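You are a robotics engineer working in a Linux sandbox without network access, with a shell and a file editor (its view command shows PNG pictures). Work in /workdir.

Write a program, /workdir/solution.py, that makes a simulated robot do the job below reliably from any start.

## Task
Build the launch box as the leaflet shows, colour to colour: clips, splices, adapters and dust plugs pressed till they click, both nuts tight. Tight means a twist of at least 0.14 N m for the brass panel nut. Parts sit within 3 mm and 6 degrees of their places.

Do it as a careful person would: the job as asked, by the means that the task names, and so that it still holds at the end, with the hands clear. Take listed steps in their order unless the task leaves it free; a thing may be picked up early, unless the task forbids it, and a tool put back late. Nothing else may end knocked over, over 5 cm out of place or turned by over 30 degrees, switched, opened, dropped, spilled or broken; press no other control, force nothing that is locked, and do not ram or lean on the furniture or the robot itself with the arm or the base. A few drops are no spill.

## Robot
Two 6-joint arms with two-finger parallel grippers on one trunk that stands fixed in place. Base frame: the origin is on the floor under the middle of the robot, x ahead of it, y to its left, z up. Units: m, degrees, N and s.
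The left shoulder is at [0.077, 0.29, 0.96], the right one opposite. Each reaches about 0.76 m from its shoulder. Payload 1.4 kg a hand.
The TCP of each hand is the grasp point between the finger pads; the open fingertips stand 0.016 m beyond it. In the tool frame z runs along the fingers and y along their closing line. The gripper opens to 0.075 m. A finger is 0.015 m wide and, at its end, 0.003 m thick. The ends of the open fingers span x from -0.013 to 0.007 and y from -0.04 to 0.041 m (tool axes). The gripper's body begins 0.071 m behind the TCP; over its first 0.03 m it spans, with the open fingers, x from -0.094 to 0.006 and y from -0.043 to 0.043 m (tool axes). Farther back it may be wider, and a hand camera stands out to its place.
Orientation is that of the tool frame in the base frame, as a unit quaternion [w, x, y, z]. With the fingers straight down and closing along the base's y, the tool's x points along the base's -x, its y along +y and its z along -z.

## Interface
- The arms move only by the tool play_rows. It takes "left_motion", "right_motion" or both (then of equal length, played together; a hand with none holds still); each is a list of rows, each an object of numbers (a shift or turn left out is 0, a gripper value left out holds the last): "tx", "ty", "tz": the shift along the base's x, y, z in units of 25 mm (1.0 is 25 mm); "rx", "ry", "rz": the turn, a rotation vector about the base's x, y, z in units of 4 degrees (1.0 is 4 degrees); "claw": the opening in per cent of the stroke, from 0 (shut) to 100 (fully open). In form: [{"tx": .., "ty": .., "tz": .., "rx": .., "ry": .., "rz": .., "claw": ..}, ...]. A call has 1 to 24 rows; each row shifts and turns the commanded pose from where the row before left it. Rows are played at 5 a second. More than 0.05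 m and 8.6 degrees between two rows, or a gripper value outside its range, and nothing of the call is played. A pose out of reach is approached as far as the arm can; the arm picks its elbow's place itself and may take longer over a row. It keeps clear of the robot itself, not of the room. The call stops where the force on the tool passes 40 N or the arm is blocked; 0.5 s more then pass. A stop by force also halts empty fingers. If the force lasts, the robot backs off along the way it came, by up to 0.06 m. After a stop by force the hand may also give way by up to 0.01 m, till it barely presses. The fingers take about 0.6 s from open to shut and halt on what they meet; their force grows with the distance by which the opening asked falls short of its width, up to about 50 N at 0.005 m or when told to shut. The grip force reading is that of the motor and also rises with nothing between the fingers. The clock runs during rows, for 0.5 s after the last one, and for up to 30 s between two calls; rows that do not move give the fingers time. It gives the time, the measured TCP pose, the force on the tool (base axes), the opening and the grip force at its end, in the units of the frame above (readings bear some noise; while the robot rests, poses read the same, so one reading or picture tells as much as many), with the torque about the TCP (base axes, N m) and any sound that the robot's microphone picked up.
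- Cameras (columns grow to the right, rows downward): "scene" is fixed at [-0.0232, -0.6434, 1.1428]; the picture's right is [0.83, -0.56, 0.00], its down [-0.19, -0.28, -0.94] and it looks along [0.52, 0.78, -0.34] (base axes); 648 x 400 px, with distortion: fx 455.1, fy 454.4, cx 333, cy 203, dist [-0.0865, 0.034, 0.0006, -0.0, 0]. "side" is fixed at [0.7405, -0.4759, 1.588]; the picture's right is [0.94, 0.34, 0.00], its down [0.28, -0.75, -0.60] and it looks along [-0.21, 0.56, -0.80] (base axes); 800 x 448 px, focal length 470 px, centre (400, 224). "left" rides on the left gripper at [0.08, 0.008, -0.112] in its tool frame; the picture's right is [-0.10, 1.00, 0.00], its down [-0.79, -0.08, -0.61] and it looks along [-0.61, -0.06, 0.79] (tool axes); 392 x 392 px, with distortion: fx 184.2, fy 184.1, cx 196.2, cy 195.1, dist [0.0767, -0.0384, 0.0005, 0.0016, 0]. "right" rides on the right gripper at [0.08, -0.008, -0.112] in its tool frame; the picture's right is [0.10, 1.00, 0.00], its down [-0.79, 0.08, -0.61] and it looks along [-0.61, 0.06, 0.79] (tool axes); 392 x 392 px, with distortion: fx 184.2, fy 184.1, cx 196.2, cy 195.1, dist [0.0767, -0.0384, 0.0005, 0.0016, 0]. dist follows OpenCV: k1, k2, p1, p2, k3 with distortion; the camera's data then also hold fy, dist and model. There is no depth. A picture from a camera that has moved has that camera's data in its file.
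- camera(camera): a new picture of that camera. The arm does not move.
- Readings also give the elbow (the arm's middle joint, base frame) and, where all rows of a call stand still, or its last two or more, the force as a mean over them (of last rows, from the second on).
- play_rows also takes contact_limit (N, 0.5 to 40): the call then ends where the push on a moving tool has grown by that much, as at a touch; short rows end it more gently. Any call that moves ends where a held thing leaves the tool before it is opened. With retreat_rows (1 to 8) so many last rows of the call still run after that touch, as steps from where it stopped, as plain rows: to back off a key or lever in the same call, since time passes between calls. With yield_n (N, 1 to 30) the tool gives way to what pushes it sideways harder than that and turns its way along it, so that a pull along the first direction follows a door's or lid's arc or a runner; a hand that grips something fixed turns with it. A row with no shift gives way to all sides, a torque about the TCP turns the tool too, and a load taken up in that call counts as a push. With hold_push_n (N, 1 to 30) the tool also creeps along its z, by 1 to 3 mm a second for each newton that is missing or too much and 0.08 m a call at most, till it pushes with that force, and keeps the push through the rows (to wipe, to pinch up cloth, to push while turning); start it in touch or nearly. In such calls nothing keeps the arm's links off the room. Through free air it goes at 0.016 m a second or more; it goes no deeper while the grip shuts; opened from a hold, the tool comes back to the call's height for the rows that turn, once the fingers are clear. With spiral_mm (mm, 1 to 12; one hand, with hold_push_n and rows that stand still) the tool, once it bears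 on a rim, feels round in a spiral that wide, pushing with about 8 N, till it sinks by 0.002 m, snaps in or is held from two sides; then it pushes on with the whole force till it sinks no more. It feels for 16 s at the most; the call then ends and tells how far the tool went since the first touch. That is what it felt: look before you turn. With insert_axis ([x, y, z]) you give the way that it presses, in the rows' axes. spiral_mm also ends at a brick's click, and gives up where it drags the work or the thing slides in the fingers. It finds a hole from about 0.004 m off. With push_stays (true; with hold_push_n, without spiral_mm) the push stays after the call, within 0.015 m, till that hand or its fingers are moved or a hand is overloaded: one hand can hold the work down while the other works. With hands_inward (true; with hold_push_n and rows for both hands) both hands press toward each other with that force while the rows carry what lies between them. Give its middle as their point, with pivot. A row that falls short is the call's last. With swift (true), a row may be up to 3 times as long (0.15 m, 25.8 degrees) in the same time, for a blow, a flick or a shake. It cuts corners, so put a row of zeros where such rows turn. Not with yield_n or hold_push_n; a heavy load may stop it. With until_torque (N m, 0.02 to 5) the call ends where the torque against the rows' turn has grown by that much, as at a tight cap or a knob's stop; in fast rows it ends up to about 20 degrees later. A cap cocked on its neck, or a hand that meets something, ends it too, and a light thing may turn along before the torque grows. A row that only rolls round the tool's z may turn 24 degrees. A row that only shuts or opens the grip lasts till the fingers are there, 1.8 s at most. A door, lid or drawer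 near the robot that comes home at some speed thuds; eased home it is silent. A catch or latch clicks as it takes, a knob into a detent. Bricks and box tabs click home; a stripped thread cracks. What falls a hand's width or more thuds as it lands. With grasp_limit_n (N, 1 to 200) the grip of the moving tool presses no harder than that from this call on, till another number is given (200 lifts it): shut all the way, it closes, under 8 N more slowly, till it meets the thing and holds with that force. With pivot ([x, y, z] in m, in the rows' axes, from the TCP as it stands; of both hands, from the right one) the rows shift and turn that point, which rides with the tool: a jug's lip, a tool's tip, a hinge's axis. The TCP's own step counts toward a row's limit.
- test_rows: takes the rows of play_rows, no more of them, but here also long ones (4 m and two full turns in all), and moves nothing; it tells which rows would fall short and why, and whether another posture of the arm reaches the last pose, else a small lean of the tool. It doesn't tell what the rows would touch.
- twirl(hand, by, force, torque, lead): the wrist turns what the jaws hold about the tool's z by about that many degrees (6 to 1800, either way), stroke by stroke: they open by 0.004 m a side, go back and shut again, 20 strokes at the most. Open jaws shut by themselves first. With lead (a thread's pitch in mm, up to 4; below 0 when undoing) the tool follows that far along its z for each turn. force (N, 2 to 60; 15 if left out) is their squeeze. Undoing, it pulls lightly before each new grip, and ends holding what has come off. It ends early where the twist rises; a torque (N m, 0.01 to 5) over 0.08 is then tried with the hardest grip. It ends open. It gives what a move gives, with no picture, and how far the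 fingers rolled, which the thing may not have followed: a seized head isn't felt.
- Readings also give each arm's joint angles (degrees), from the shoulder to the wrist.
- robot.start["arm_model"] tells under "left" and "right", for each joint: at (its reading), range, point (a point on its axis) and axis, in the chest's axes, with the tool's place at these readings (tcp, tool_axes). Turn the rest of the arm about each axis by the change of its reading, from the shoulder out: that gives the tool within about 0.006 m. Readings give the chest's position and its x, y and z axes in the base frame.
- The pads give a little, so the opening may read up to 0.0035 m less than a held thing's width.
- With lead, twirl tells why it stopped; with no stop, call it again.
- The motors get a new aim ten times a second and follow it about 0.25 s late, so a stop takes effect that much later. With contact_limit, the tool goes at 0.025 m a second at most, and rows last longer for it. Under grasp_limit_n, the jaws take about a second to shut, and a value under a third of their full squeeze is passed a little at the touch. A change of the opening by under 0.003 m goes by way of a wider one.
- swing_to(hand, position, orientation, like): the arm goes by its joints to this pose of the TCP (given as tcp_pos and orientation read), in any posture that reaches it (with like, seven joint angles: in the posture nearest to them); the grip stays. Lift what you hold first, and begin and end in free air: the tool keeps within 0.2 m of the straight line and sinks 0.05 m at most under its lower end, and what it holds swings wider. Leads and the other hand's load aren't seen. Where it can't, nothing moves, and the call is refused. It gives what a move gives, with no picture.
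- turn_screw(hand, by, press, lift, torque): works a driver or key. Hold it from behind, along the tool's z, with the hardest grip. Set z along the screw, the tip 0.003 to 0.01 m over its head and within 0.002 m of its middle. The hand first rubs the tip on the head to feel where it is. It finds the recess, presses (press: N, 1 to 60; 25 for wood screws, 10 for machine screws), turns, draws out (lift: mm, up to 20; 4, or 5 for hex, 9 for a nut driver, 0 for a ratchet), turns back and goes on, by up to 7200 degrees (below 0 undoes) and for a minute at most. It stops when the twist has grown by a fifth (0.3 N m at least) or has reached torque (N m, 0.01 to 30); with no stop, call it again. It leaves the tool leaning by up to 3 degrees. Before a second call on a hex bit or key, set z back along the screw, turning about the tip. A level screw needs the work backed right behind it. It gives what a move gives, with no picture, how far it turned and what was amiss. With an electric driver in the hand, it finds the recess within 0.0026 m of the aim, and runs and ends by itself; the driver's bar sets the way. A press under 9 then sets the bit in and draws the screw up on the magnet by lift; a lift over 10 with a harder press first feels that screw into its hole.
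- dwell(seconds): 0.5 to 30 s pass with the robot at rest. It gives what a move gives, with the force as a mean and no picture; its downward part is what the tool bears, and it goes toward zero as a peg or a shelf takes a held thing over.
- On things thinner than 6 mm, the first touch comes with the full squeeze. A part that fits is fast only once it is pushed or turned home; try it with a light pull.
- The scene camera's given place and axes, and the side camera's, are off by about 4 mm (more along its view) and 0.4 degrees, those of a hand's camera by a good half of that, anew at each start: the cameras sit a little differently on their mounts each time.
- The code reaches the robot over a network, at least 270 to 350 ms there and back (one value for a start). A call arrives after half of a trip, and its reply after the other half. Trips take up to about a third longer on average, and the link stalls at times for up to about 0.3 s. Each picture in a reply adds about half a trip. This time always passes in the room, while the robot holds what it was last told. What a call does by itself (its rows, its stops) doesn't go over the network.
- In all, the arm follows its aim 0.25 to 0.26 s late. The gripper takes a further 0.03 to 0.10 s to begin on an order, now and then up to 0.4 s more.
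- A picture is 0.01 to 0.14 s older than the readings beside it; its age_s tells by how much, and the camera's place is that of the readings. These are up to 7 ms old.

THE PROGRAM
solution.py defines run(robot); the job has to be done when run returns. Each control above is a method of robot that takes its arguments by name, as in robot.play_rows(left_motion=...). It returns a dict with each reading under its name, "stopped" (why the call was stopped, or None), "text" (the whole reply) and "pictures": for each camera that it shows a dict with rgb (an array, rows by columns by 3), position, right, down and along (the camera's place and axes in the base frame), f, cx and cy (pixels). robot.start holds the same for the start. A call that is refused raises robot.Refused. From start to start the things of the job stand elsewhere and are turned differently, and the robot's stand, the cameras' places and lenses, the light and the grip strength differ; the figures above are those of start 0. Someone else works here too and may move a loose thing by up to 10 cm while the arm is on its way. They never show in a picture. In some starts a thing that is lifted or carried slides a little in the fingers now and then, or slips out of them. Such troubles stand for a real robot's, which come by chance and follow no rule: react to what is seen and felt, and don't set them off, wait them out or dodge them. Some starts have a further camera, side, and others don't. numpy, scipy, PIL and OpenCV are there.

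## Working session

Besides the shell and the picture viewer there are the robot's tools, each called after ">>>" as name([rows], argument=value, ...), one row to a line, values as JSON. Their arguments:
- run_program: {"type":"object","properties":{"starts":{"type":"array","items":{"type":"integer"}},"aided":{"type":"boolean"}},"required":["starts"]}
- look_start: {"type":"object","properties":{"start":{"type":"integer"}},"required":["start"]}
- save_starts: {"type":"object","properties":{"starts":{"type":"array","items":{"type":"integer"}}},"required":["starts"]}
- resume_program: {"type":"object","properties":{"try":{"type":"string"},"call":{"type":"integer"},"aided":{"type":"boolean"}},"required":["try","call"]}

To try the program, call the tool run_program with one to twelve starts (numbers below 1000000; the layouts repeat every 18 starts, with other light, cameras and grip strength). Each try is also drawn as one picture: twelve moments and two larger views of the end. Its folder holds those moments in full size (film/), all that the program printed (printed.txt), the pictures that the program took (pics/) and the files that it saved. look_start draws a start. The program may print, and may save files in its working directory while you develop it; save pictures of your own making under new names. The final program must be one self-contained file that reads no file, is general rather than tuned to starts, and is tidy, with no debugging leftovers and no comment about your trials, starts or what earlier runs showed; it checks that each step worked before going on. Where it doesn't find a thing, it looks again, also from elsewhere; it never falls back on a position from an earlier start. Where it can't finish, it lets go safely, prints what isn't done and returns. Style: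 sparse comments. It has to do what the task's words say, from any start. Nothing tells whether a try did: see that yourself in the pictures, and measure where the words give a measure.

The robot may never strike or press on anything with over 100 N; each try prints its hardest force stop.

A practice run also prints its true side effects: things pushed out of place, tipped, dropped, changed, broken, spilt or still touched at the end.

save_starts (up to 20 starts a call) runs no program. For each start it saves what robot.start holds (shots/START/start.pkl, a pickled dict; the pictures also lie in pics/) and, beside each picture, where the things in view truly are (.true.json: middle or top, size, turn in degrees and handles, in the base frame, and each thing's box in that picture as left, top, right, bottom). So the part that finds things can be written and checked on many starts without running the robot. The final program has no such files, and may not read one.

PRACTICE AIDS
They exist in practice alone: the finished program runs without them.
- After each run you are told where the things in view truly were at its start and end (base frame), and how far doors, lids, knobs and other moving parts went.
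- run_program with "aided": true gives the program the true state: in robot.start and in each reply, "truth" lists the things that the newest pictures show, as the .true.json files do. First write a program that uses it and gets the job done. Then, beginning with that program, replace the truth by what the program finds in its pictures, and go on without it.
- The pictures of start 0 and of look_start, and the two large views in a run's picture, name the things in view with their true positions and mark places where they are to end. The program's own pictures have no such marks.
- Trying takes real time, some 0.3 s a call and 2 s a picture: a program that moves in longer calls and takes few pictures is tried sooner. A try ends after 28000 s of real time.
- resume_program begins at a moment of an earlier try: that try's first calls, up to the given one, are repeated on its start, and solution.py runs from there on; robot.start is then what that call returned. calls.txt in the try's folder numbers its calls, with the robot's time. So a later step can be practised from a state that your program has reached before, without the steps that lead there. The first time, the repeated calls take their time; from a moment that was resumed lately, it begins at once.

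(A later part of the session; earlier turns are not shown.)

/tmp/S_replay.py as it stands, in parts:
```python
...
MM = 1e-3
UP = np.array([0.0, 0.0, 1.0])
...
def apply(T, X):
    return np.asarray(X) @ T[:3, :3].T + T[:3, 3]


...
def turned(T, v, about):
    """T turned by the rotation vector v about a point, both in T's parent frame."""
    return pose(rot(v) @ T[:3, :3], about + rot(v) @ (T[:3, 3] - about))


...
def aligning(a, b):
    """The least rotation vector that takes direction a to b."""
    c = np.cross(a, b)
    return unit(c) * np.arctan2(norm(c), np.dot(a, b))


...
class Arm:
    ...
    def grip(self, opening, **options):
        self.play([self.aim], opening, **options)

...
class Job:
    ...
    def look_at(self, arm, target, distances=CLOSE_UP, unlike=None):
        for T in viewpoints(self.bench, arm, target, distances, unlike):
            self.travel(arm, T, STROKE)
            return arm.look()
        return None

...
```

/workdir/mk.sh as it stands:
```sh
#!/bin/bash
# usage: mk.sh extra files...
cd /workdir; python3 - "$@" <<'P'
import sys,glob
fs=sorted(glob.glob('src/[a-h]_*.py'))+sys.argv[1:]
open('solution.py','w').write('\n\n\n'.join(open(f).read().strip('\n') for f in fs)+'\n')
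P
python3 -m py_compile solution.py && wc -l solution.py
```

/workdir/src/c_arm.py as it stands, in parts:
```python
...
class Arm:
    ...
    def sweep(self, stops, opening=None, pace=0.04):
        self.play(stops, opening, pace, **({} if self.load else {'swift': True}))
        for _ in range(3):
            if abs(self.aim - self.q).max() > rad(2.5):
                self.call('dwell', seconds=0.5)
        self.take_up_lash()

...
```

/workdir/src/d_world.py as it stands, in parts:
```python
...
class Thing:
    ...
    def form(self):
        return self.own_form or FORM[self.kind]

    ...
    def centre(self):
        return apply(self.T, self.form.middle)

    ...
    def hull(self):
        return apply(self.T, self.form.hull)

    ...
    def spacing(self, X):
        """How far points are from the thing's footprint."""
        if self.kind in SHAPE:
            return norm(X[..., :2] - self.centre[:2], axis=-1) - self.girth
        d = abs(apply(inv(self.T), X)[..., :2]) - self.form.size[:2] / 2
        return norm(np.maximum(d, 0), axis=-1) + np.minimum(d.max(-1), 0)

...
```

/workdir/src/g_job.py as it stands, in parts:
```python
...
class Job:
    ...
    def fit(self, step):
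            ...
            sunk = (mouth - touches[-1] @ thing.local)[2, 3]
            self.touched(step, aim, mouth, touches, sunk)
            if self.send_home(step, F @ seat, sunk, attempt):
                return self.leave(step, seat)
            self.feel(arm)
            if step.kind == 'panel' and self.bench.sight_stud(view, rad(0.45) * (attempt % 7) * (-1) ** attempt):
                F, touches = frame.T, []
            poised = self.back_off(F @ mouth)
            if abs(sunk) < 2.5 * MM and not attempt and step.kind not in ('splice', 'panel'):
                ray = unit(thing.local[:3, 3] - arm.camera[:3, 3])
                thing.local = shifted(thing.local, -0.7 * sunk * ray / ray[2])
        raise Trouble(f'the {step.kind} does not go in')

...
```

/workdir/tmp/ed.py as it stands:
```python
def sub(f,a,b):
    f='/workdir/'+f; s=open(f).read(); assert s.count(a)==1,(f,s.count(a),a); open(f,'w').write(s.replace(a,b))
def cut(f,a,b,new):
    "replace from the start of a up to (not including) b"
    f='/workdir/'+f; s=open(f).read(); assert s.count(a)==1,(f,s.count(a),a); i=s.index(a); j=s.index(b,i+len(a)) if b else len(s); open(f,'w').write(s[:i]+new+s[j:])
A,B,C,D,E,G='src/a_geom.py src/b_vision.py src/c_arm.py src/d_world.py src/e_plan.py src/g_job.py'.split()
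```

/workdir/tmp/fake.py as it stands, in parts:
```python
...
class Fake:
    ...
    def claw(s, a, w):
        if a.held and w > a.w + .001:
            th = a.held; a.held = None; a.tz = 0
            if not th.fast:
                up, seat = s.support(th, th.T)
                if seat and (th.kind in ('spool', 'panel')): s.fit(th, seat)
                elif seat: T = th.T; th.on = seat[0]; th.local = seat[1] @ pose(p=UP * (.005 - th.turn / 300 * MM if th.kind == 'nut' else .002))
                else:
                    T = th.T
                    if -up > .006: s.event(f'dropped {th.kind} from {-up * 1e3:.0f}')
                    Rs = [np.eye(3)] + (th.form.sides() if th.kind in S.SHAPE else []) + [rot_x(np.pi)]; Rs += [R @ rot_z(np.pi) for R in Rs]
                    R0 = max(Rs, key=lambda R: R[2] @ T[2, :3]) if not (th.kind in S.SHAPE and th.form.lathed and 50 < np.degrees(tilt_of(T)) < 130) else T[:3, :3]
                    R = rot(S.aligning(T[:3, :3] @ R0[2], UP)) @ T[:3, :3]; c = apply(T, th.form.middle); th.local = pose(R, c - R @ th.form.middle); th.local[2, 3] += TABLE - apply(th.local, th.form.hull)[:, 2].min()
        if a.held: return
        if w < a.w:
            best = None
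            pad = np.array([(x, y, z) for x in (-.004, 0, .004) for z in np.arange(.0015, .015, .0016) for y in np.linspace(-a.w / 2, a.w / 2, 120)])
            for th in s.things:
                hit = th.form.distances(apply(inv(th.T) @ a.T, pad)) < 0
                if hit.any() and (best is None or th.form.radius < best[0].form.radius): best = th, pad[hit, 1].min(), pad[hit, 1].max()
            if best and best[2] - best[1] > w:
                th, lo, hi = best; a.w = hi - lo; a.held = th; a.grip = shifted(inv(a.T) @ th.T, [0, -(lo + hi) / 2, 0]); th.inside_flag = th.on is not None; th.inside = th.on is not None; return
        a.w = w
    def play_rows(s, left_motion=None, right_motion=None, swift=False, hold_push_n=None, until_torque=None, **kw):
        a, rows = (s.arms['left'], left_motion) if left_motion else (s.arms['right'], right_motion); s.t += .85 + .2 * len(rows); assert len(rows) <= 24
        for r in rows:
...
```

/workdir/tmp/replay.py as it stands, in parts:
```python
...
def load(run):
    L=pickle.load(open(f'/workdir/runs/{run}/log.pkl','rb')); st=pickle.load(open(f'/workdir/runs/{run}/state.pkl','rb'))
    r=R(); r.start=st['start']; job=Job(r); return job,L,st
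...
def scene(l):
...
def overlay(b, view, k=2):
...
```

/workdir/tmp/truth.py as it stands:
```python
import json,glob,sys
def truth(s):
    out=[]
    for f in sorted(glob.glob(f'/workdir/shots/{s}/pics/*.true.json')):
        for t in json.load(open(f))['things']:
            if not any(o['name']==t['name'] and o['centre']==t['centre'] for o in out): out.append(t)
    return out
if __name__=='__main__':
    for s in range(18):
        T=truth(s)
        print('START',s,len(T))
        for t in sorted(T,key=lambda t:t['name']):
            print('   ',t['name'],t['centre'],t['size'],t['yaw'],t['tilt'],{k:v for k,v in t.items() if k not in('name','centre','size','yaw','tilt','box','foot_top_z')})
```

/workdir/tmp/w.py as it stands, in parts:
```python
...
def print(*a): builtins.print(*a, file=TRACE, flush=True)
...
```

```bash
cd /workdir; ls -la trace.txt tmp/trace.txt 2>/dev/null; tail -12 tmp/fake.py | cut -c1-260; grep -E "Trying|Giving|Trace|Error|stroke" trace.txt | cut -c1-140 | uniq | head -70
```

```text
-rw-r--r-- 1 agent agent 37320 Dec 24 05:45 trace.txt
            P = (e + r * d[:, None] - th.form.mid[k]) / th.form.half[k]; n = np.where(abs(P) > .9999, np.sign(P), 0); side = th.form.round[k] & (n[:, 2] == 0); n[side, :2] = P[side, :2]
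            img[i] = col[k] * (.6 + .42 * (n @ T[2, :3]).clip(0, 1) ** 2)[:, None]; depth[i] = d
        img = img.reshape(392, 392, 3); pic = dict(s.pic0[camera]); R = forward(camera, a.q) @ s.cam[camera]
        pic.update(position=R[:3, 3].round(4), right=R[:3, 0].round(4), down=R[:3, 1].round(4), along=R[:3, 2].round(4)); v = S.View.__new__(S.View); v.f = np.array([pic['f'], pic['fy']]); v.c = np.array([pic['cx'], pic['cy']]); v.k = pic['dist']; v.T = C; v.h
        img[v.covered([apply(a.T, X) for X in S.hand_pieces(a.w + .001)])] = 40
        pic['rgb'] = np.uint8(np.clip(cv2.GaussianBlur(img, (5, 5), .8) + s.rng.normal(0, 1.5, img.shape), 0, 255)); s.last = pic['rgb']
        return dict(pictures={camera: pic})
if __name__ == '__main__':
    n = int(sys.argv[1]); os.makedirs(f'/tmp/fake{n}', exist_ok=True); os.chdir(f'/tmp/fake{n}'); r = Fake(n, int(sys.argv[2]) if len(sys.argv) > 2 else 0); t0 = time.time()
    try: S.run(r)
    finally:
        print('FAKE', n, 'sim %.0f' % r.t, 'real %.0f' % (time.time() - t0), 'pics', r.pics, 'fitted', sum(t.on is not None for t in r.things), 'tight', [t.turn >= 1530 for t in r.things if t.kind == 'nut'], 'hits', sorted({e for e in r.events if not e.startsw
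Trying again: the spool does not go in.
         stroke 193 total 193 Tz 0.05 F [0 0 0] 
         stroke 193 total 387 Tz 0.05 F [0 0 0] 
         stroke 193 total 580 Tz 0.05 F [0 0 0] 
         stroke 193 total 773 Tz 0.05 F [0 0 0] 
         stroke 193 total 967 Tz 0.05 F [0 0 0] 
         stroke 148 total 1115 Tz 0.33 F [0 0 0] 
         stroke 6 total 1121 Tz 0.33 F [0 0 0] 
         stroke 193 total 193 Tz 0.05 F [0 0 0] 
         stroke 192 total 384 Tz 0.05 F [0 0 0] 
         stroke 194 total 578 Tz 0.05 F [0 0 0] 
         stroke 193 total 771 Tz 0.05 F [0 0 0] 
         stroke 192 total 963 Tz 0.05 F [0 0 0] 
         stroke 176 total 1140 Tz 0.33 F [0 0 0] 
         stroke 6 total 1145 Tz 0.33 F [0 0 0] 
Trying again: the plug has moved in the fingers.
Trying again: the plug does not go in.
Trying again: the plug has moved in the fingers.
Trying again: the plug does not go in.
Trying again: the case is not to be seen.
Giving up: the case is not to be seen.
```

```bash
cd /workdir; grep -n -E "Trying|Giving" -B22 trace.txt | cut -c1-170 | tail -120
```

```text
--
360-             -> width 11.2 grip [ 0.02 -0.7   0.08 -0.38  0.    0.18]
361- 2198 #1391   set_down right 
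362- 2212 #1399  inspect plug/4(410,122,0.0 y128 t0)
363-            -> True plug/4(410,121,0.0 y127 t0)
364- 2227 #1405  take left plug/4(410,121,0.0 y127 t0) G(c2.8 p0 o22)
365-            -> width 5.7 grip [-0.08 -0.31  0.35  0.    0.01  3.94]
366- 2241 #1415  fit green dust plug
367-         slid True [-0.43  0.03 -2.42 -0.   -5.85  0.  ] pic 463
368-         touch 1 aim [0. 0.] at [-0.45 -1.12] out [-0.35 -0.94] rot [0.55 0.31 0.83] sunk -3.2 F [0 0 0] J6 -58
369-         touch 2 aim [0. 0.] at [-0.44 -1.12] out [-0.35 -0.94] rot [0.55 0.32 0.83] sunk -3.2 F [0 0 0] J6 -58
370-         touch 3 aim [0. 0.] at [-0.45 -1.12] out [-0.35 -0.94] rot [0.55 0.32 0.83] sunk -3.2 F [0 0 0] J6 -58
371-         touch 4 aim [0. 0.] at [-0.45 -1.12] out [-0.35 -0.94] rot [0.55 0.32 0.83] sunk -3.2 F [0 0 0] J6 -58
372-         touch 5 aim [0. 0.] at [-0.45 -1.12] out [-0.35 -0.94] rot [0.55 0.33 0.82] sunk -3.2 F [0 0 0] J6 -58
373-         touch 6 aim [0.01 0.25] at [-0.45 -1.12] out [-0.35 -0.94] rot [0.56 0.32 0.83] sunk -3.2 F [0 0 0] J6 -58
374-         touch 7 aim [0.01 0.25] at [-0.45 -1.12] out [-0.35 -0.94] rot [0.54 0.32 0.83] sunk -3.2 F [0 0 0] J6 -58
375-         touch 8 aim [0.01 0.25] at [-0.45 -1.13] out [-0.35 -0.94] rot [0.55 0.32 0.83] sunk -3.2 F [0 0 0] J6 -58
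376-         touch 9 aim [0.01 0.25] at [-0.44 -1.12] out [-0.35 -0.94] rot [0.54 0.34 0.83] sunk -3.2 F [0 0 0] J6 -58
377-         touch 10 aim [0.01 0.25] at [-0.46 -1.14] out [-0.35 -0.94] rot [0.55 0.31 0.83] sunk -3.2 F [0 0 0] J6 -58
378-         touch 11 aim [0.02 0.25] at [-0.35 -0.88] out [-0.36 -0.93] rot [0.56 0.23 0.4 ] sunk -3.2 F [0 0 0] J6 -57
379-         touch 12 aim [0.02 0.25] at [-0.36 -0.88] out [-0.36 -0.93] rot [0.57 0.23 0.4 ] sunk -3.1 F [0 0 0] J6 -57
380-         touch 13 aim [0.02 0.25] at [-0.35 -0.88] out [-0.36 -0.93] rot [0.56 0.24 0.4 ] sunk -3.2 F [0 0 0] J6 -57
381-         touch 14 aim [0.02 0.25] at [-0.35 -0.89] out [-0.36 -0.93] rot [0.57 0.23 0.4 ] sunk -3.1 F [0 0 0] J6 -57
382:Trying again: the plug does not go in.
--
441-            weak case 0.00 pic 433
442-            weak panel 0.00 pic 433
443-            weak panel 0.00 pic 434
444-            weak case 0.00 pic 434
445-            weak panel 0.00 pic 434
446-            weak panel 0.00 pic 435
447-            weak panel 0.29 pic 437
448-            weak case 0.51 pic 437
449-            weak panel 0.29 pic 437
450-            weak panel 0.30 pic 438
451-            weak panel 0.00 pic 439
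452-            weak case 0.29 pic 439
453-            weak panel 0.00 pic 439
454-            weak panel 0.13 pic 440
455-            weak panel 0.00 pic 441
456-            weak case 0.65 pic 441
457-            weak panel 0.00 pic 442
458-            weak case 0.00 pic 442
459-            weak panel 0.00 pic 442
460-            weak panel 0.00 pic 443
461-            weak case 0.48 pic 443
462-            weak panel 0.00 pic 443
463:Trying again: the case is not to be seen.
--
539-            weak panel 0.00 pic 472
540-            weak panel 0.00 pic 473
541-            weak case 0.29 pic 473
542-            weak panel 0.00 pic 473
543-            weak panel 0.00 pic 474
544-            weak case 0.65 pic 474
545-            weak panel 0.00 pic 475
546-            weak case 0.18 pic 475
547-            weak panel 0.00 pic 475
548-            weak panel 0.00 pic 476
549-            weak case 0.00 pic 476
550-            weak panel 0.00 pic 476
551-            weak panel 0.32 pic 477
552-            weak panel 0.28 pic 478
553-            weak case 0.18 pic 478
554-            weak panel 0.28 pic 478
555-            weak panel 0.00 pic 480
556-            weak case 0.00 pic 480
557-            weak panel 0.00 pic 480
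558-            weak panel 0.00 pic 483
559-            weak case 0.00 pic 483
560-            weak panel 0.00 pic 483
561:Trying again: the case is not to be seen.
--
628-            weak panel 0.00 pic 510
629-            weak panel 0.00 pic 511
630-            weak case 0.00 pic 511
631-            weak panel 0.00 pic 511
632-            weak panel 0.00 pic 512
633-            weak case 0.14 pic 512
634-            weak panel 0.00 pic 512
635-            weak panel 0.28 pic 513
636-            weak panel 0.00 pic 514
637-            weak case 0.00 pic 514
638-            weak panel 0.00 pic 514
639-            weak panel 0.26 pic 515
640-            weak case 0.55 pic 515
641-            weak panel 0.26 pic 515
642-            weak panel 0.00 pic 518
643-            weak case 0.00 pic 518
644-            weak panel 0.00 pic 518
645-            weak panel 0.41 pic 519
646-            weak panel 0.00 pic 520
647-            weak case 0.00 pic 520
648-            weak panel 0.00 pic 520
649-            weak panel 0.54 pic 521
650:Trying again: the case is not to be seen.
--
727-            weak case 0.00 pic 553
728-            weak panel 0.00 pic 553
729-            weak panel 0.00 pic 554
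730-            weak case 0.00 pic 554
731-            weak panel 0.00 pic 554
732-            weak panel 0.00 pic 555
733-            weak panel 0.00 pic 556
734-            weak case 0.00 pic 556
735-            weak panel 0.00 pic 556
736-            weak panel 0.00 pic 559
737-            weak case 0.58 pic 559
738-            weak panel 0.55 pic 560
739-            weak panel 0.14 pic 561
740-            weak panel 0.00 pic 562
741-            weak case 0.00 pic 562
742-            weak panel 0.00 pic 562
743-            weak panel 0.00 pic 563
744-            weak case 0.00 pic 563
745-            weak panel 0.00 pic 563
746-            weak panel 0.00 pic 564
747-            weak case 0.00 pic 564
748-            weak panel 0.00 pic 564
749:Giving up: the case is not to be seen.
```

```bash
cd /workdir; grep -H "slid " runs/031_*/trace.txt | cut -c1-150; sed -n 383,440p trace.txt | cut -c1-170
```

```text
runs/031_start7/trace.txt:         slid True [ 0.86  0.    4.8   0.    0.   -0.  ] pic 67
 2336 #1496 set_down left 
 2351 #1504 do green dust plug
 2351 #1504  bring_case 
 2351 #1504   locate case/None(411,503,0.0 y-73 t0)
 2354 #1506  inspect plug/4(443,244,0.0 y105 t0)
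            -> True plug/4(443,244,0.0 y101 t0)
 2361 #1510  take left plug/4(443,244,0.0 y101 t0) G(c2.8 p0 o22)
            -> width 5.8 grip [-0.73 -0.14  0.19  0.01  0.44  1.99]
 2378 #1521  fit green dust plug
         touch 1 aim [0. 0.] at [0.49 2.17] out [-0.32 -0.95] rot [-0.85 -0.13  0.3 ] sunk 5.3 F [0 0 0] J6 -62
  ! 1532 play_rows None ['heard: snap']
 2403 #1535 do beige dust plug
 2403 #1535  inspect plug/3(372,210,0.4 y0 t0)
            -> True plug/3(372,211,0.0 y61 t0)
 2408 #1539  take left plug/3(372,211,0.0 y61 t0) G(c3.4 p0 o22)
            -> width 5.7 grip [ 0.61 -0.03 -0.48 -0.   -0.17  0.8 ]
 2419 #1548  fit beige dust plug
         touch 1 aim [0. 0.] at [0.86 2.33] out [-0.21 -0.98] rot [0.86 0.24 0.05] sunk 5.3 F [0 0 0] J6 -68
  ! 1555 play_rows None ['heard: snap']
 2435 #1558 do teal dust plug
 2435 #1558  inspect plug/5(624,-22,0.4 y0 t0)
            -> True plug/5(624,-23,0.0 y159 t0)
 2447 #1564  shift plug/5(624,-23,0.0 y159 t0)
 2447 #1564   take left plug/5(624,-23,0.0 y159 t0) G(c2.4 p43 o22)
             -> width 5.8 grip [-0.18 -0.11 -0.12  0.    0.09 -0.  ]
 2474 #1578   set_down left 
 2486 #1585  inspect plug/5(418,126,0.0 y-157 t0)
            -> True plug/5(418,126,0.0 y25 t0)
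 2491 #1589  take left plug/5(418,126,0.0 y25 t0) G(c2.5 p0 o22)
            -> width 5.8 grip [-0.1  -0.17 -0.24 -0.01 -0.31  4.07]
 2503 #1598  fit teal dust plug
         touch 1 aim [0. 0.] at [-0.1  -2.51] out [0.18 0.98] rot [-0.85 -0.03 -0.02] sunk 5.2 F [0 0 0] J6 97
  ! 1605 play_rows None ['heard: snap']
END t 2524 calls 1610 cpu 172 pics 527
424
            weak panel 0.00 pic 425
            weak case 0.00 pic 425
            weak panel 0.00 pic 425
            weak panel 0.00 pic 426
            weak case 0.00 pic 426
            weak panel 0.00 pic 426
            weak panel 0.00 pic 427
            weak case 0.00 pic 427
            weak panel 0.00 pic 427
            weak panel 0.00 pic 428
            weak case 0.16 pic 428
            weak panel 0.00 pic 428
            weak panel 0.00 pic 429
            weak case 0.00 pic 429
            weak panel 0.00 pic 429
            weak panel 0.00 pic 430
            weak case 0.00 pic 430
            weak panel 0.00 pic 430
            weak panel 0.00 pic 431
            weak case 0.25 pic 431
            weak panel 0.00 pic 431
            weak panel 0.20 pic 432
            weak panel 0.00 pic 433
```

```bash
cd /workdir/tmp; python3 - <<'P'
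from ed import *
sub(G,"if abs(sunk) < 2.5 * MM and not attempt","if -5 * MM < sunk < 2.5 * MM and not attempt")
P
cd ..; ./mk.sh tmp/dev.py tmp/w.py; export OMP_NUM_THREADS=1 OPENBLAS_NUM_THREADS=1; mkdir -p /tmp/fake9 /tmp/fake2; (cd /tmp/fake9; python3 /workdir/tmp/fake.py 9 > /tmp/f9.txt) & (cd /tmp/fake2; python3 /workdir/tmp/fake.py 2 > /tmp/f2.txt); wait; grep -E "Trying|Giving|Trace|Error|FAKE" /tmp/f9.txt /tmp/f2.txt; grep -n -m1 "not to be seen" /tmp/f9.txt; grep -n -v "weak" /tmp/f9.txt | tail -30 | cut -c1-150
```

```text
2637 solution.py
/tmp/f9.txt:Trying again: the plug does not go in.
/tmp/f9.txt:Trying again: the case is not to be seen.
/tmp/f9.txt:Trying again: the case is not to be seen.
/tmp/f9.txt:Trying again: the case is not to be seen.
/tmp/f9.txt:Trying again: the case is not to be seen.
/tmp/f9.txt:Trying again: the case is not to be seen.
/tmp/f9.txt:Trying again: the case is not to be seen.
/tmp/f9.txt:Giving up: the case is not to be seen.
/tmp/f9.txt:FAKE 9 sim 2588 real 161 pics 565 fitted 13 tight [True, np.False_] hits []
/tmp/f2.txt:Trying again: the plug does not go in.
/tmp/f2.txt:Trying again: the plug does not go in.
/tmp/f2.txt:Trying again: the plug does not go in.
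/tmp/f2.txt:Trying again: the plug does not go in.
/tmp/f2.txt:Trying again: the plug does not go in.
/tmp/f2.txt:FAKE 2 sim 2742 real 171 pics 565 fitted 17 tight [True, True] hits ['hand in teal adapter']
324:Trying again: the case is not to be seen.
233: 1577 #965   locate case/None(443,297,0.0 y88 t0)
324:Trying again: the case is not to be seen.
325: 1713 #1045 do blue dust plug
326: 1713 #1045  bring_case 
327: 1713 #1045   locate case/None(443,296,0.0 y88 t0)
420:Trying again: the case is not to be seen.
421: 1861 #1127 do blue dust plug
422: 1861 #1127  bring_case 
423: 1861 #1127   locate case/None(443,296,0.0 y88 t0)
521:Trying again: the case is not to be seen.
522: 1995 #1205 do blue dust plug
523: 1995 #1205  bring_case 
524: 1995 #1205   locate case/None(443,296,0.0 y88 t0)
624:Trying again: the case is not to be seen.
625: 2150 #1291 do blue dust plug
626: 2150 #1291  bring_case 
627: 2150 #1291   locate case/None(444,296,0.0 y88 t0)
722:Trying again: the case is not to be seen.
723: 2290 #1373 do blue dust plug
724: 2290 #1373  bring_case 
725: 2290 #1373   locate case/None(443,297,0.0 y88 t0)
811:Trying again: the case is not to be seen.
812: 2431 #1453 do blue dust plug
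813: 2431 #1453  bring_case 
814: 2431 #1453   locate case/None(443,296,0.0 y88 t0)
910:Giving up: the case is not to be seen.
911:Not done: blue dust plug, green dust plug, beige dust plug, teal dust plug
912:END t 2588 calls 1541 cpu 156 pics 565
913:troubles 8 last blue dust plug
914:FAKE 9 sim 2588 real 161 pics 565 fitted 13 tight [True, np.False_] hits []
```

```bash
cd /workdir; sed -n 195,250p /tmp/f9.txt | cut -c1-160; grep -n "plug does not" -B20 /tmp/f2.txt | head -60 | cut -c1-160; ls /tmp/fake9; cat tmp/replay.py
```

```text
            -> True adapter/5(349,-28,0.0 y80 t0)
 1340 #786  take left adapter/5(349,-28,0.0 y80 t0) G(c2.2 p0 o27)
            -> width 11.2 grip [-0.28 -0.01  1.08 -0.    0.09 -1.23]
 1358 #798  fit teal adapter
         touch 1 aim [0. 0.] at [-0.14 -0.17] out [-0.12 -0.99] rot [ 0.1  -0.15  0.1 ] sunk -1.0 F [0 0 0] J6 -77
         touch 2 aim [0.25 0.25] at [0.9  3.08] out [-0.13 -0.99] rot [-0.93 -0.37 -0.56] sunk 7.3 F [0 0 0] J6 -77
   [fake] 1381 fitted teal adapter
  ! 813 play_rows None ['heard: snap']
 1385 #816 do blue dust plug
 1385 #816  inspect plug/6(659,126,1.4 y0 t0)
            -> True plug/6(658,126,0.0 y89 t0)
 1391 #820  shift plug/6(658,126,0.0 y89 t0)
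 1391 #820   take left plug/6(658,126,0.0 y89 t0) G(c3.6 p36 o27)
             -> width 11.2 grip [ 0.15 -0.15  0.38  0.44 -0.    0.44]
 1405 #831   set_down left 
 1422 #840  inspect plug/6(400,507,0.0 y62 t0)
            -> True plug/6(400,507,0.0 y62 t0)
 1427 #844  take left plug/6(400,507,0.0 y62 t0) G(c2.5 p0 o22)
            -> width 5.7 grip [0.11 0.22 0.14 0.   0.07 7.53]
 1441 #854  fit blue dust plug
         touch 1 aim [0. 0.] at [-0.03  0.17] out [0.03 1.  ] rot [0.37 0.26 0.04] sunk -0.5 F [0 0 0] J6 85
         touch 2 aim [ 0.47 -0.31] at [ 0.44 -0.18] out [0.02 1.  ] rot [0.35 0.23 0.57] sunk -0.1 F [0 0 0] J6 85
         touch 3 aim [-0.58 -0.69] at [-0.7 -0.5] out [0.01 1.  ] rot [0.39 0.22 0.88] sunk -0.2 F [0 0 0] J6 84
         touch 4 aim [0.39 0.95] at [0.38 0.92] out [0.04 1.  ] rot [ 0.4   0.27 -0.94] sunk -0.2 F [0 0 0] J6 86
         touch 5 aim [ 0.36 -1.06] at [ 0.45 -0.88] out [0.03 1.  ] rot [0.14 0.27 0.01] sunk -0.2 F [0 0 0] J6 85
         touch 6 aim [-0.93  0.63] at [-0.99  0.75] out [0.03 1.  ] rot [ 0.5   0.2  -0.05] sunk -0.2 F [0 0 0] J6 85
         touch 7 aim [1.27 0.1 ] at [1.22 0.21] out [0.01 1.  ] rot [0.49 0.17 0.94] sunk -0.2 F [0 0 0] J6 84
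         touch 8 aim [-0.41 -1.21] at [-0.67 -1.17] out [0.03 1.  ] rot [ 0.06  0.33 -0.1 ] sunk -0.1 F [0 0 0] J6 85
         touch 9 aim [-0.33  1.31] at [-0.15  1.39] out [0.03 1.  ] rot [ 0.57  0.22 -0.24] sunk -0.1 F [0 0 0] J6 86
         touch 10 aim [-1.52 -0.05] at [-1.66 -0.14] out [0.02 1.  ] rot [ 0.35  0.23 -0.09] sunk -0.2 F [0 0 0] J6 85
         touch 11 aim [ 1.39 -0.94] at [ 1.46 -0.97] out [0.03 1.  ] rot [ 0.1   0.27 -0.03] sunk -0.2 F [0 0 0] J6 86
         touch 12 aim [1.16 1.11] at [1.32 1.17] out [0.03 1.  ] rot [ 0.57  0.18 -0.03] sunk -0.2 F [0 0 0] J6 85
         touch 13 aim [ 0.27 -1.8 ] at [ 0.22 -1.98] out [0.03 1.  ] rot [-0.07  0.33  0.  ] sunk -0.1 F [0 0 0] J6 85
         touch 14 aim [-0.21  0.28] at [-0.33  0.54] out [0.03 1.  ] rot [ 0.42  0.21 -0.02] sunk -0.1 F [0 0 0] J6 85
Trying again: the plug does not go in.
 1562 #957 set_down left 
 1577 #965 do blue dust plug
 1577 #965  bring_case 
 1577 #965   locate case/None(443,297,0.0 y88 t0)
            weak panel 0.24 pic 286
            weak panel 0.00 pic 288
            weak case 0.54 pic 288
            weak panel 0.00 pic 288
            weak panel 0.00 pic 289
            weak case 0.00 pic 289
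            weak panel 0.00 pic 289
            weak panel 0.00 pic 290
            weak case 0.00 pic 290
            weak panel 0.00 pic 290
            weak panel 0.00 pic 291
            weak case 0.13 pic 291
            weak panel 0.00 pic 291
            weak panel 0.00 pic 292
            weak case 0.00 pic 292
            weak panel 0.00 pic 292
            weak panel 0.00 pic 293
202- 1507 #867  inspect plug/6(398,69,0.0 y56 t0)
203-            -> True plug/6(397,69,0.0 y55 t0)
204- 1521 #873  take left plug/6(397,69,0.0 y55 t0) G(c2.5 p0 o22)
205-            -> width 5.5 grip [-0.26  0.34  0.31 -0.02  0.33 -6.81]
206- 1538 #884  fit blue dust plug
207-         slid True [-0.21 -0.1  -1.24 -0.   -6.92 -0.  ] pic 253
208-         touch 1 aim [0. 0.] at [-0.18 -0.67] out [-0.3  -0.95] rot [0.55 0.53 0.58] sunk -2.0 F [0 0 0] J6 -66
209-         touch 2 aim [0. 0.] at [-0.17 -0.25] out [-0.32 -0.95] rot [ 0.71  0.58 -0.44] sunk -0.3 F [0 0 0] J6 -65
210-         touch 3 aim [0.46 0.31] at [ 0.61 -0.02] out [-0.31 -0.95] rot [0.51 0.54 0.06] sunk -0.4 F [0 0 0] J6 -66
211-         touch 4 aim [-0.33  0.72] at [-0.45  0.55] out [-0.31 -0.95] rot [ 0.6   0.48 -0.17] sunk -0.3 F [0 0 0] J6 -65
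212-         touch 5 aim [0.42 0.8 ] at [0.37 0.63] out [-0.32 -0.95] rot [ 0.58  0.52 -0.78] sunk -0.5 F [0 0 0] J6 -65
213-         touch 6 aim [ 0.36 -0.97] at [ 0.13 -1.2 ] out [-0.31 -0.95] rot [ 0.83  0.61 -0.3 ] sunk -0.3 F [0 0 0] J6 -65
214-         touch 7 aim [ 1.08 -0.62] at [ 0.95 -0.97] out [-0.3  -0.95] rot [0.62 0.56 0.16] sunk -0.4 F [0 0 0] J6 -66
215-         touch 8 aim [-1.29  0.35] at [-1.26  0.27] out [-0.32 -0.95] rot [ 0.69  0.56 -0.19] sunk -0.4 F [0 0 0] J6 -65
216-         touch 9 aim [1.17 0.65] at [1.16 0.52] out [-0.3  -0.95] rot [0.33 0.3  0.03] sunk -0.3 F [0 0 0] J6 -66
217-         touch 10 aim [-0.17  1.49] at [-0.07  1.38] out [-0.31 -0.95] rot [ 0.41  0.38 -0.24] sunk -0.3 F [0 0 0] J6 -65
218-         touch 11 aim [ 1.54 -0.29] at [ 1.43 -0.33] out [-0.29 -0.96] rot [0.18 0.3  0.96] sunk -0.4 F [0 0 0] J6 -67
219-         touch 12 aim [-1.17  1.36] at [-1.07  1.26] out [-0.3  -0.95] rot [0.33 0.34 0.5 ] sunk -0.5 F [0 0 0] J6 -66
220-         touch 13 aim [-0.6  -1.33] at [-0.62 -1.52] out [-0.31 -0.95] rot [ 0.89  0.66 -0.1 ] sunk -0.3 F [0 0 0] J6 -65
221-         touch 14 aim [1.08 1.39] at [1.28 1.3 ] out [-0.3  -0.95] rot [0.22 0.28 0.08] sunk -0.4 F [0 0 0] J6 -66
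222:Trying again: the plug does not go in.
--
226- 1690 #1004   locate case/None(409,520,0.0 y-74 t0)
227- 1692 #1006  inspect plug/6(448,346,0.0 y103 t0)
228-            -> True plug/6(448,347,0.0 y111 t0)
229- 1699 #1010  take left plug/6(448,347,0.0 y111 t0) G(c2.5 p0 o22)
230-            -> width 5.5 grip [-0.32  0.5  -0.19 -0.01  0.18 -7.04]
231- 1710 #1019  fit blue dust plug
232-         touch 1 aim [0. 0.] at [-0.17 -0.15] out [-0.31 -0.95] rot [ 0.05 -0.05 -0.36] sunk -0.6 F [0 0 0] J6 -68
233-         touch 2 aim [0.5  0.06] at [0.9  0.31] out [-0.3  -0.95] rot [-0.12 -0.15  0.05] sunk 0.1 F [0 0 0] J6 -69
234-         touch 3 aim [-0.06  0.5 ] at [0.   0.55] out [-0.3  -0.95] rot [-0.13 -0.12  0.3 ] sunk -0.1 F [0 0 0] J6 -69
235-         touch 4 aim [ 0.33 -0.72] at [ 0.47 -0.73] out [-0.31 -0.95] rot [ 0.15 -0.01 -0.5 ] sunk 0.0 F [0 0 0] J6 -68
236-         touch 5 aim [-1.05  0.39] at [-1.07  0.29] out [-0.32 -0.95] rot [ 0.17 -0.   -0.98] sunk -0.1 F [0 0 0] J6 -67
237-         touch 6 aim [-0.61 -1.09] at [-0.63 -1.11] out [-0.29 -0.96] rot [0.11 0.05 0.45] sunk -0.1 F [0 0 0] J6 -69
238-         touch 7 aim [-0.14  1.24] at [0.09 1.25] out [-0.31 -0.95] rot [-0.15 -0.29 -0.56] sunk -0.0 F [0 0 0] J6 -68
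239-         touch 8 aim [ 1.33 -0.6 ] at [ 1.38 -0.61] out [-0.31 -0.95] rot [ 0.06  0.02 -0.47] sunk -0.1 F [0 0 0] J6 -68
240-         touch 9 aim [-0.89  1.15] at [-0.68  1.3 ] out [-0.31 -0.95] rot [-0.15 -0.24 -0.13] sunk -0.0 F [0 0 0] J6 -68
241-         touch 10 aim [ 0.19 -1.49] at [ 0.32 -1.51] out [-0.3  -0.95] rot [0.25 0.2  0.07] sunk -0.1 F [0 0 0] J6 -69
242-         touch 11 aim [-1.46 -0.42] at [-1.4  -0.51] out [-0.31 -0.95] rot [ 0.27  0.13 -0.46] sunk -0.0 F [0 0 0] J6 -68
243-         touch 12 aim [1.11 1.15] at [1.07 1.06] out [-0.3  -0.95] rot [-0.32 -0.25  0.21] sunk -0.0 F [0 0 0] J6 -69
244-         touch 13 aim [ 0.28 -0.22] at [ 0.39 -0.26] out [-0.31 -0.95] rot [ 0.08  0.02 -0.23] sunk -0.2 F [0 0 0] J6 -68
245-         touch 14 aim [-1.61  0.82] at [-1.74  0.71] out [-0.31 -0.95] rot [ 0.06  0.03 -0.37] sunk -0.1 F [0 0 0] J6 -68
246:Trying again: the plug does not go in.
--
251- 1858 #1139  inspect plug/6(446,357,0.0 y122 t0)
252-            -> True plug/6(446,358,0.0 y129 t0)
253- 1864 #1143  take left plug/6(446,358,0.0 y129 t0) G(c2.5 p0 o22)
254-            -> width 5.5 grip [-0.08  0.3   0.87 -0.    0.07 -4.57]
255- 1876 #1152  fit blue dust plug
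256-         slid True [-0.25 -0.01 -1.4  -0.   -9.06 -0.  ] pic 350
257-         touch 1 aim [0. 0.] at [ 0.2 -0.5] out [-0.34 -0.94] rot [0.65 0.47 0.29] sunk -2.0 F [0 0 0] J6 -63
258-         touch 2 aim [0.25 0.02] at [0.2  0.04] out [-0.34 -0.94] rot [0.52 0.39 0.26] sunk -0.3 F [0 0 0] J6 -63
259-         touch 3 aim [-0.29  0.73] at [-0.39  0.79] out [-0.36 -0.93] rot [ 0.65  0.1  -0.74] sunk -0.2 F [0 0 0] J6 -62
260-         touch 4 aim [ 0.56 -0.7 ] at [ 0.83 -0.56] out [-0.33 -0.94] rot [0.48 0.37 0.74] sunk -0.3 F [0 0 0] J6 -63
261-         touch 5 aim [0.67 0.82] at [0.85 0.93] out [-0.33 -0.94] rot [0.18 0.25 0.93] sunk -0.4 F [0 0 0] J6 -63
262-         touch 6 aim [ 0.08 -1.  ] at [ 0.07 -1.1 ] out [-0.34 -0.94] rot [0.71 0.33 0.05] sunk -0.2 F [0 0 0] J6 -63
263-         touch 7 aim [-1.    0.17] at [-1.01  0.38] out [-0.35 -0.94] rot [0.61 0.32 0.19] sunk -0.4 F [0 0 0] J6 -62
264-         touch 8 aim [1.23 0.08] at [ 1.13 -0.19] out [-0.35 -0.93] rot [ 0.7   0.14 -0.76] sunk -0.1 F [0 0 0] J6 -62
265-         touch 9 aim [-0.12  1.5 ] at [0.01 1.37] out [-0.34 -0.94] rot [0.29 0.1  0.06] sunk -0.3 F [0 0 0] J6 -63
266-         touch 10 aim [-1.44 -0.62] at [-1.49 -1.09] out [-0.35 -0.94] rot [ 0.87  0.29 -0.06] sunk -0.0 F [0 0 0] J6 -62
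log.pkl
st_1005.pkl
st_1042.pkl
st_1045.pkl
st_1096.pkl
st_1127.pkl
st_1145.pkl
st_1198.pkl
st_1205.pkl
st_1252.pkl
st_1291.pkl
st_131.pkl
st_1373.pkl
st_141.pkl
st_142.pkl
st_1453.pkl
st_146.pkl
st_167.pkl
st_168.pkl
st_171.pkl
st_193.pkl
st_194.pkl
st_197.pkl
st_243.pkl
st_246.pkl
st_247.pkl
st_293.pkl
st_295.pkl
st_298.pkl
st_321.pkl
st_324.pkl
st_354.pkl
st_371.pkl
st_376.pkl
st_399.pkl
st_406.pkl
st_431.pkl
st_435.pkl
st_464.pkl
st_493.pkl
st_522.pkl
st_528.pkl
st_530.pkl
st_550.pkl
st_579.pkl
st_609.pkl
st_633.pkl
st_658.pkl
st_673.pkl
st_684.pkl
st_705.pkl
st_733.pkl
st_760.pkl
st_787.pkl
st_791.pkl
st_816.pkl
st_837.pkl
st_892.pkl
st_913.pkl
st_941.pkl
st_948.pkl
st_965.pkl
st_990.pkl
state.pkl
tr_1045.pkl
tr_1127.pkl
tr_1205.pkl
tr_1291.pkl
tr_1373.pkl
tr_140.pkl
tr_1453.pkl
tr_1539.pkl
tr_155.pkl
tr_170.pkl
tr_182.pkl
tr_197.pkl
tr_314.pkl
tr_396.pkl
tr_425.pkl
tr_454.pkl
tr_483.pkl
tr_512.pkl
tr_540.pkl
tr_569.pkl
tr_955.pkl
trouble_1045.png
trouble_1127.png
trouble_1205.png
trouble_1291.png
trouble_1373.png
trouble_140.png
trouble_1453.png
trouble_1539.png
trouble_155.png
trouble_170.png
trouble_182.png
trouble_197.png
trouble_314.png
trouble_396.png
trouble_425.png
trouble_454.png
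trouble_483.png
trouble_512.png
trouble_540.png
trouble_569.png
trouble_955.png
import sys, pickle, importlib.util, numpy as np, cv2
sys.path.insert(0,'/workdir/tmp')
from truth import truth
import glob
src='\n\n\n'.join(open(f).read() for f in sorted(glob.glob('/workdir/src/[a-h]_*.py')))
open('/tmp/S_replay.py','w').write(src)
spec = importlib.util.spec_from_file_location('S', '/tmp/S_replay.py'); S = importlib.util.module_from_spec(spec); sys.modules['S'] = S; spec.loader.exec_module(S)
from S import *
np.set_printoptions(precision=2, suppress=True, linewidth=200)
class R: pass
def load(run):
    L=pickle.load(open(f'/workdir/runs/{run}/log.pkl','rb')); st=pickle.load(open(f'/workdir/runs/{run}/state.pkl','rb'))
    r=R(); r.start=st['start']; job=Job(r); return job,L,st
def mkview(job,l):
    v=View(l['pic']); v.arm=getattr(job,l['h']); v.q,v.lash,v.width=l['q'],l['lash'],l['width']; v.arm.locate(v); return v
def all_truth(L,s=None):
    out=[]
    for l in L:
        for t in l.get('truth') or []:
            if not any(o['name']==t['name'] and norm(np.array(o['centre'])-t['centre'])<.01 for o in out): out.append(t)
    return out
def thue(t):
    w=t['name'].split(); return CLASS.get(w[0]) or {'hub':RED,'mechanical':PURPLE}.get(w[0])
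class Stub(Arm):
    def __init__(s, tool): s._t = tool; s.load = None
    tool = property(lambda s: s._t)
def logs(run): return pickle.load(open(f'/workdir/runs/{run}/log.pkl','rb'))
def scene(l):
    v = View(l['pic']); v.T, v.tool, v.width = l['T'], l['tool'], l['width']
    v.fingers = v.covered([apply(v.tool, X) for X in hand_pieces(v.width + 1.5 * MM)]); v.hand = v.hidden = grown(v.fingers, 3)
    b = Bench(); arm = Stub(v.tool); v.arm = arm
    for kind, hue, T, on in l['things']:
        t = getattr(b, kind) if kind in ('case', 'panel') else Thing(kind, hue); t.known = True
        if kind not in ('case', 'panel'): b.parts.append(t)
        t.on = arm if on == 'held' else getattr(b, on) if on else None
        t.local = T if t.on is None else inv(v.tool if on == 'held' else t.on.T) @ T
        if on == 'held': arm.load = t
    return b, v, arm
U6 = np.repeat([MM, rad(1)], 3)
def resurvey(run, verbose=False):
    s = int(run.split('start')[1]); r = R(); r.start = pickle.load(open(f'/workdir/shots/{s}/start.pkl', 'rb')); job = Job(r); b = job.bench; views = []
    L = logs(run); n = next((i for i, l in enumerate(L) if 'things' in l and len(l['things']) > 5), len(L))
    for i, l in enumerate(L[:min(n, 36)]):
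        v = mkview(job, l); ok = b.calibrate(v); views.append(v)
        if verbose: print(i, l['h'], l['tag'], ok, [(k, round(sc, 2)) for k, M, sc in l.get('spot', [])])
    for v in views: v.arm.locate(v)
    for f in b.frames: f.put(job.rig.place(f.kind))
    b.chart(views)
    for i, v in enumerate(views):
        old = list(b.parts); b.notice(v)
        for p in b.parts:
            if p not in old: p.born = i
    return job, views, L
def overlay(b, view, k=2):
    img = cv2.resize(np.uint8(view.rgb), None, fx=k, fy=k, interpolation=cv2.INTER_CUBIC)
    def dots(uv, c):
        for u, v in (uv + .5) * k - .5: cv2.circle(img, (int(u * 16), int(v * 16)), 10, c, -1, cv2.LINE_AA, 4)
    for f in b.frames:
        try: dots(view.pixel(apply(f.T, visible_edges(view, b.model(f), inv(view.T) @ f.T)[0])), (0, 255, 0))
        except Exception: pass
    for p in b.parts:
        if (p.centre - view.T[:3, 3]) @ view.T[:3, 2] > .03: dots(view.pixel(p.hull), (255, 255, 255) if p.on else (255, 0, 255))
    return img[..., ::-1].copy()
def state(run, name):
    for n in ('Spy',): setattr(S, n, object)
    return pickle.load(open(f'/workdir/runs/{run}/{name}.pkl', 'rb'))
def survey(s):
    L = pickle.load(open(f'/tmp/survey{s}.pkl', 'rb')); sc = [scene(l) for l in L]
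    return sc[0][0], [x[1] for x in sc], L
```

```bash
cd /workdir/tmp; python3 - <<'P'
import cv2,numpy as np,glob,os
f2=sorted(glob.glob('/tmp/fake2/trouble_*.png'),key=os.path.getmtime)[-5:]
ims=[cv2.imread(f) for f in ['/tmp/fake9/trouble_955.png',f2[0]]]
cv2.imwrite('a.png',np.hstack(ims))
P
```

```text
(no output)
```

View /workdir/tmp/a.png

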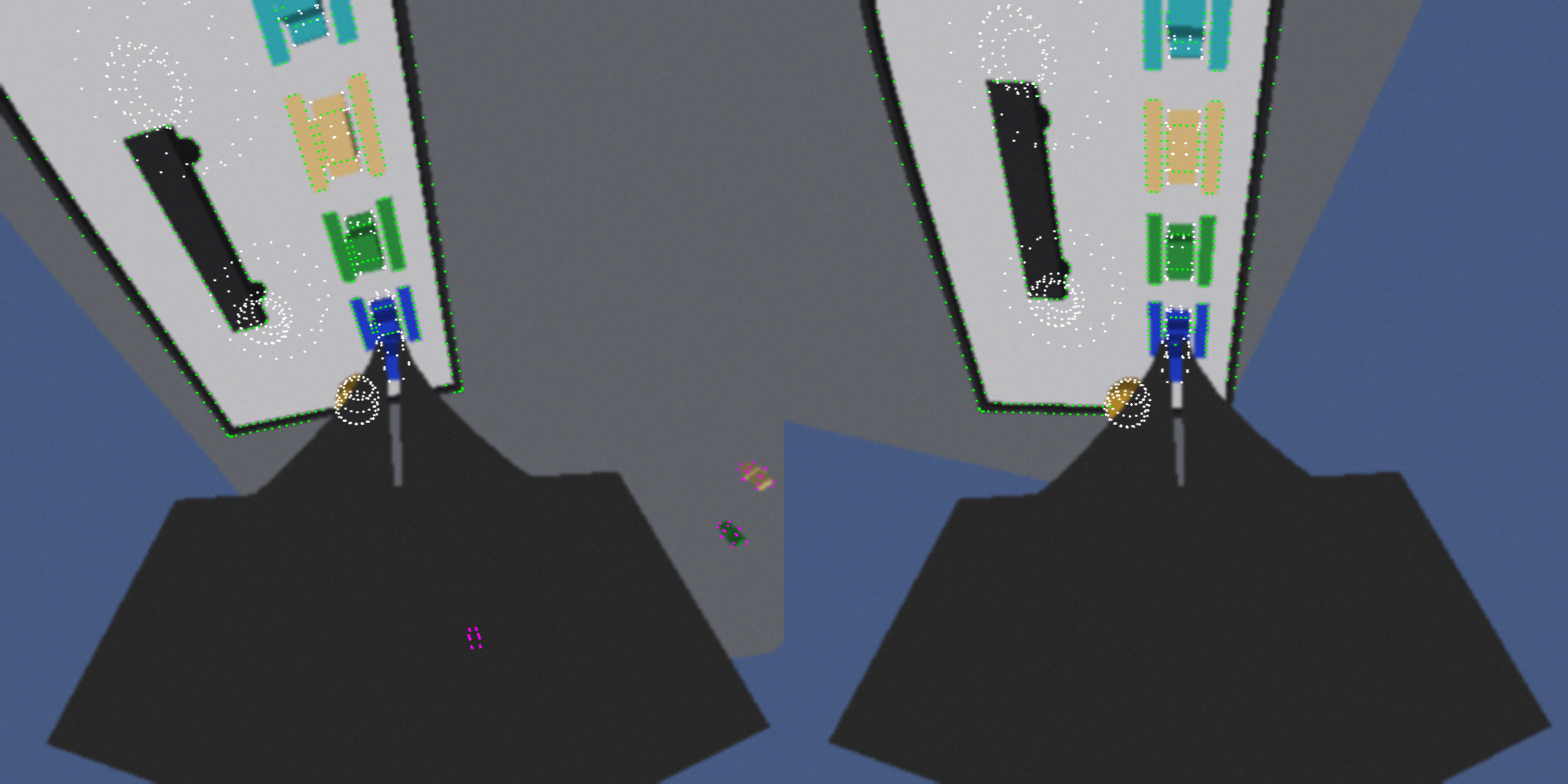

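```bash
cd /workdir/tmp; export OMP_NUM_THREADS=1 OPENBLAS_NUM_THREADS=1; cat > t65.py <<'P'
from replay import *
L=pickle.load(open('/tmp/fake9/log.pkl','rb'))
for i in range(280,292):
    l=L[i]; print(i,l['tag'],[(k,round(s,2)) for k,M,s in l.get('spot',[])],[(t[0],(t[2][:3,3]*1e3).round(1)) for t in l['things'][:2]])
ims=[]
for i in (284,285,286,287):
    b,v,a=scene(L[i]); ims.append(overlay(b,v,1))
cv2.imwrite('a.png',np.hstack(ims))
P
python3 t65.py
```

```text
280 blue dust plug seat_frame [('panel', np.float64(1.0))] [('case', array([443.1, 296.6, 740. ])), ('panel', array([443.1, 296.6, 790. ]))]
281 blue dust plug fit [('panel', np.float64(1.0))] [('case', array([443.1, 296.6, 740. ])), ('panel', array([443.1, 296.6, 790. ]))]
282 blue dust plug seat_frame [('panel', np.float64(1.0))] [('case', array([443. , 296.5, 740. ])), ('panel', array([443. , 296.5, 790. ]))]
283 blue dust plug fit [('panel', np.float64(1.0))] [('case', array([443. , 296.5, 740. ])), ('panel', array([443. , 296.5, 790. ]))]
284 blue dust plug ti [] [('case', array([443. , 296.5, 740. ])), ('panel', array([443. , 296.5, 790. ]))]
285 blue dust plug set_down [] [('case', array([443. , 296.5, 740. ])), ('panel', array([443. , 296.5, 790. ]))]
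286 blue dust plug look_at [('panel', np.float64(0.24)), ('case', np.float64(1.0))] [('case', array([443. , 296.5, 740. ])), ('panel', array([443. , 296.5, 790. ]))]
287 blue dust plug look_at [('panel', np.float64(1.0))] [('case', array([443.2, 295.8, 740. ])), ('panel', array([443.2, 295.8, 790. ]))]
288 blue dust plug look_at [('panel', 0.0), ('case', np.float64(0.54)), ('panel', 0.0)] [('case', array([442.8, 296.8, 740. ])), ('panel', array([442.8, 296.8, 790. ]))]
289 blue dust plug look_at [('panel', 0.0), ('case', 0.0), ('panel', 0.0)] [('case', array([442.8, 296.8, 740. ])), ('panel', array([442.8, 296.8, 790. ]))]
290 blue dust plug look_at [('panel', 0.0), ('case', 0.0), ('panel', 0.0)] [('case', array([442.8, 296.8, 740. ])), ('panel', array([442.8, 296.8, 790. ]))]
291 blue dust plug look_at [('panel', 0.0), ('case', np.float64(0.13)), ('panel', 0.0)] [('case', array([442.8, 296.8, 740. ])), ('panel', array([442.8, 296.8, 790. ]))]
```

View /workdir/tmp/a.png

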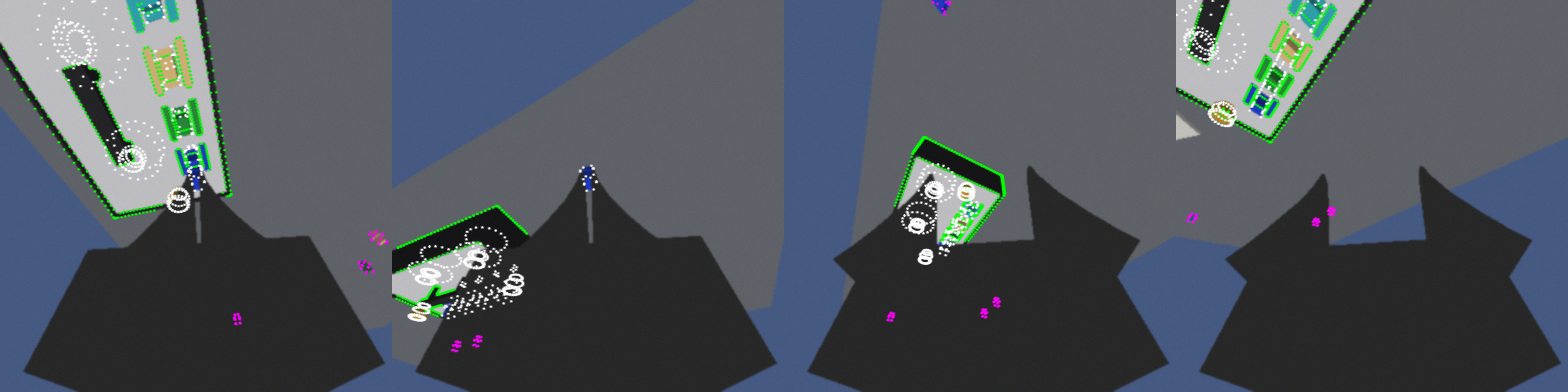

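```bash
cd /workdir/tmp; python3 - <<'P'
from ed import *
sub(G,"""                for _ in range(3):
                    view = self.look_at(arm, frame.centre + UP * frame.form.size[2] / 2, (0.22, 0.27, 0.32), view)
""","""                top = max(f.hull[:, 2].max() for f in self.bench.frames if f.spacing(frame.centre) < 0)
                for _ in range(3):
                    view = self.look_at(arm, np.r_[frame.centre[:2], top], (0.22, 0.27, 0.32), view)
""")
sub('tmp/fake.py',"th.inside_flag = th.on is not None; th.inside = th.on is not None; return","""th.inside_flag = th.on is not None; th.inside = th.on is not None
                if th.kind in ('plug', 'adapter', 'splice'):
                    k = abs(a.grip[1, :3]).argmax(); a.grip = S.turned(a.grip, S.aligning(a.grip[:3, k] * np.sign(a.grip[1, k]), np.array([0., 1, 0])), apply(a.grip, th.form.middle))
                return""")
P
cd ..; ./mk.sh tmp/dev.py tmp/w.py; export OMP_NUM_THREADS=1 OPENBLAS_NUM_THREADS=1; rm -f /tmp/fake9/* /tmp/fake2/*;  (cd /tmp/fake9; python3 /workdir/tmp/fake.py 9 > /tmp/f9.txt) & (cd /tmp/fake2; python3 /workdir/tmp/fake.py 2 > /tmp/f2.txt); wait; grep -E "Trying|Giving|Trace|Error|FAKE|slid" /tmp/f9.txt /tmp/f2.txt
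```

```text
2638 solution.py
/tmp/f9.txt:Trying again: the plug does not go in.
/tmp/f9.txt:FAKE 9 sim 1913 real 116 pics 337 fitted 17 tight [True, True] hits []
/tmp/f2.txt:         slid True [-0.29  0.06 -1.55 -0.    6.65 -0.  ] pic 201
/tmp/f2.txt:Trying again: the plug does not go in.
/tmp/f2.txt:Trying again: the plug does not go in.
/tmp/f2.txt:Trying again: the plug does not go in.
/tmp/f2.txt:         slid True [ -0.41  -0.29  -2.44  -0.   -10.04  -0.  ] pic 415
/tmp/f2.txt:Trying again: the plug does not go in.
/tmp/f2.txt:Trying again: the plug does not go in.
/tmp/f2.txt:FAKE 2 sim 2694 real 177 pics 554 fitted 17 tight [True, True] hits []
```

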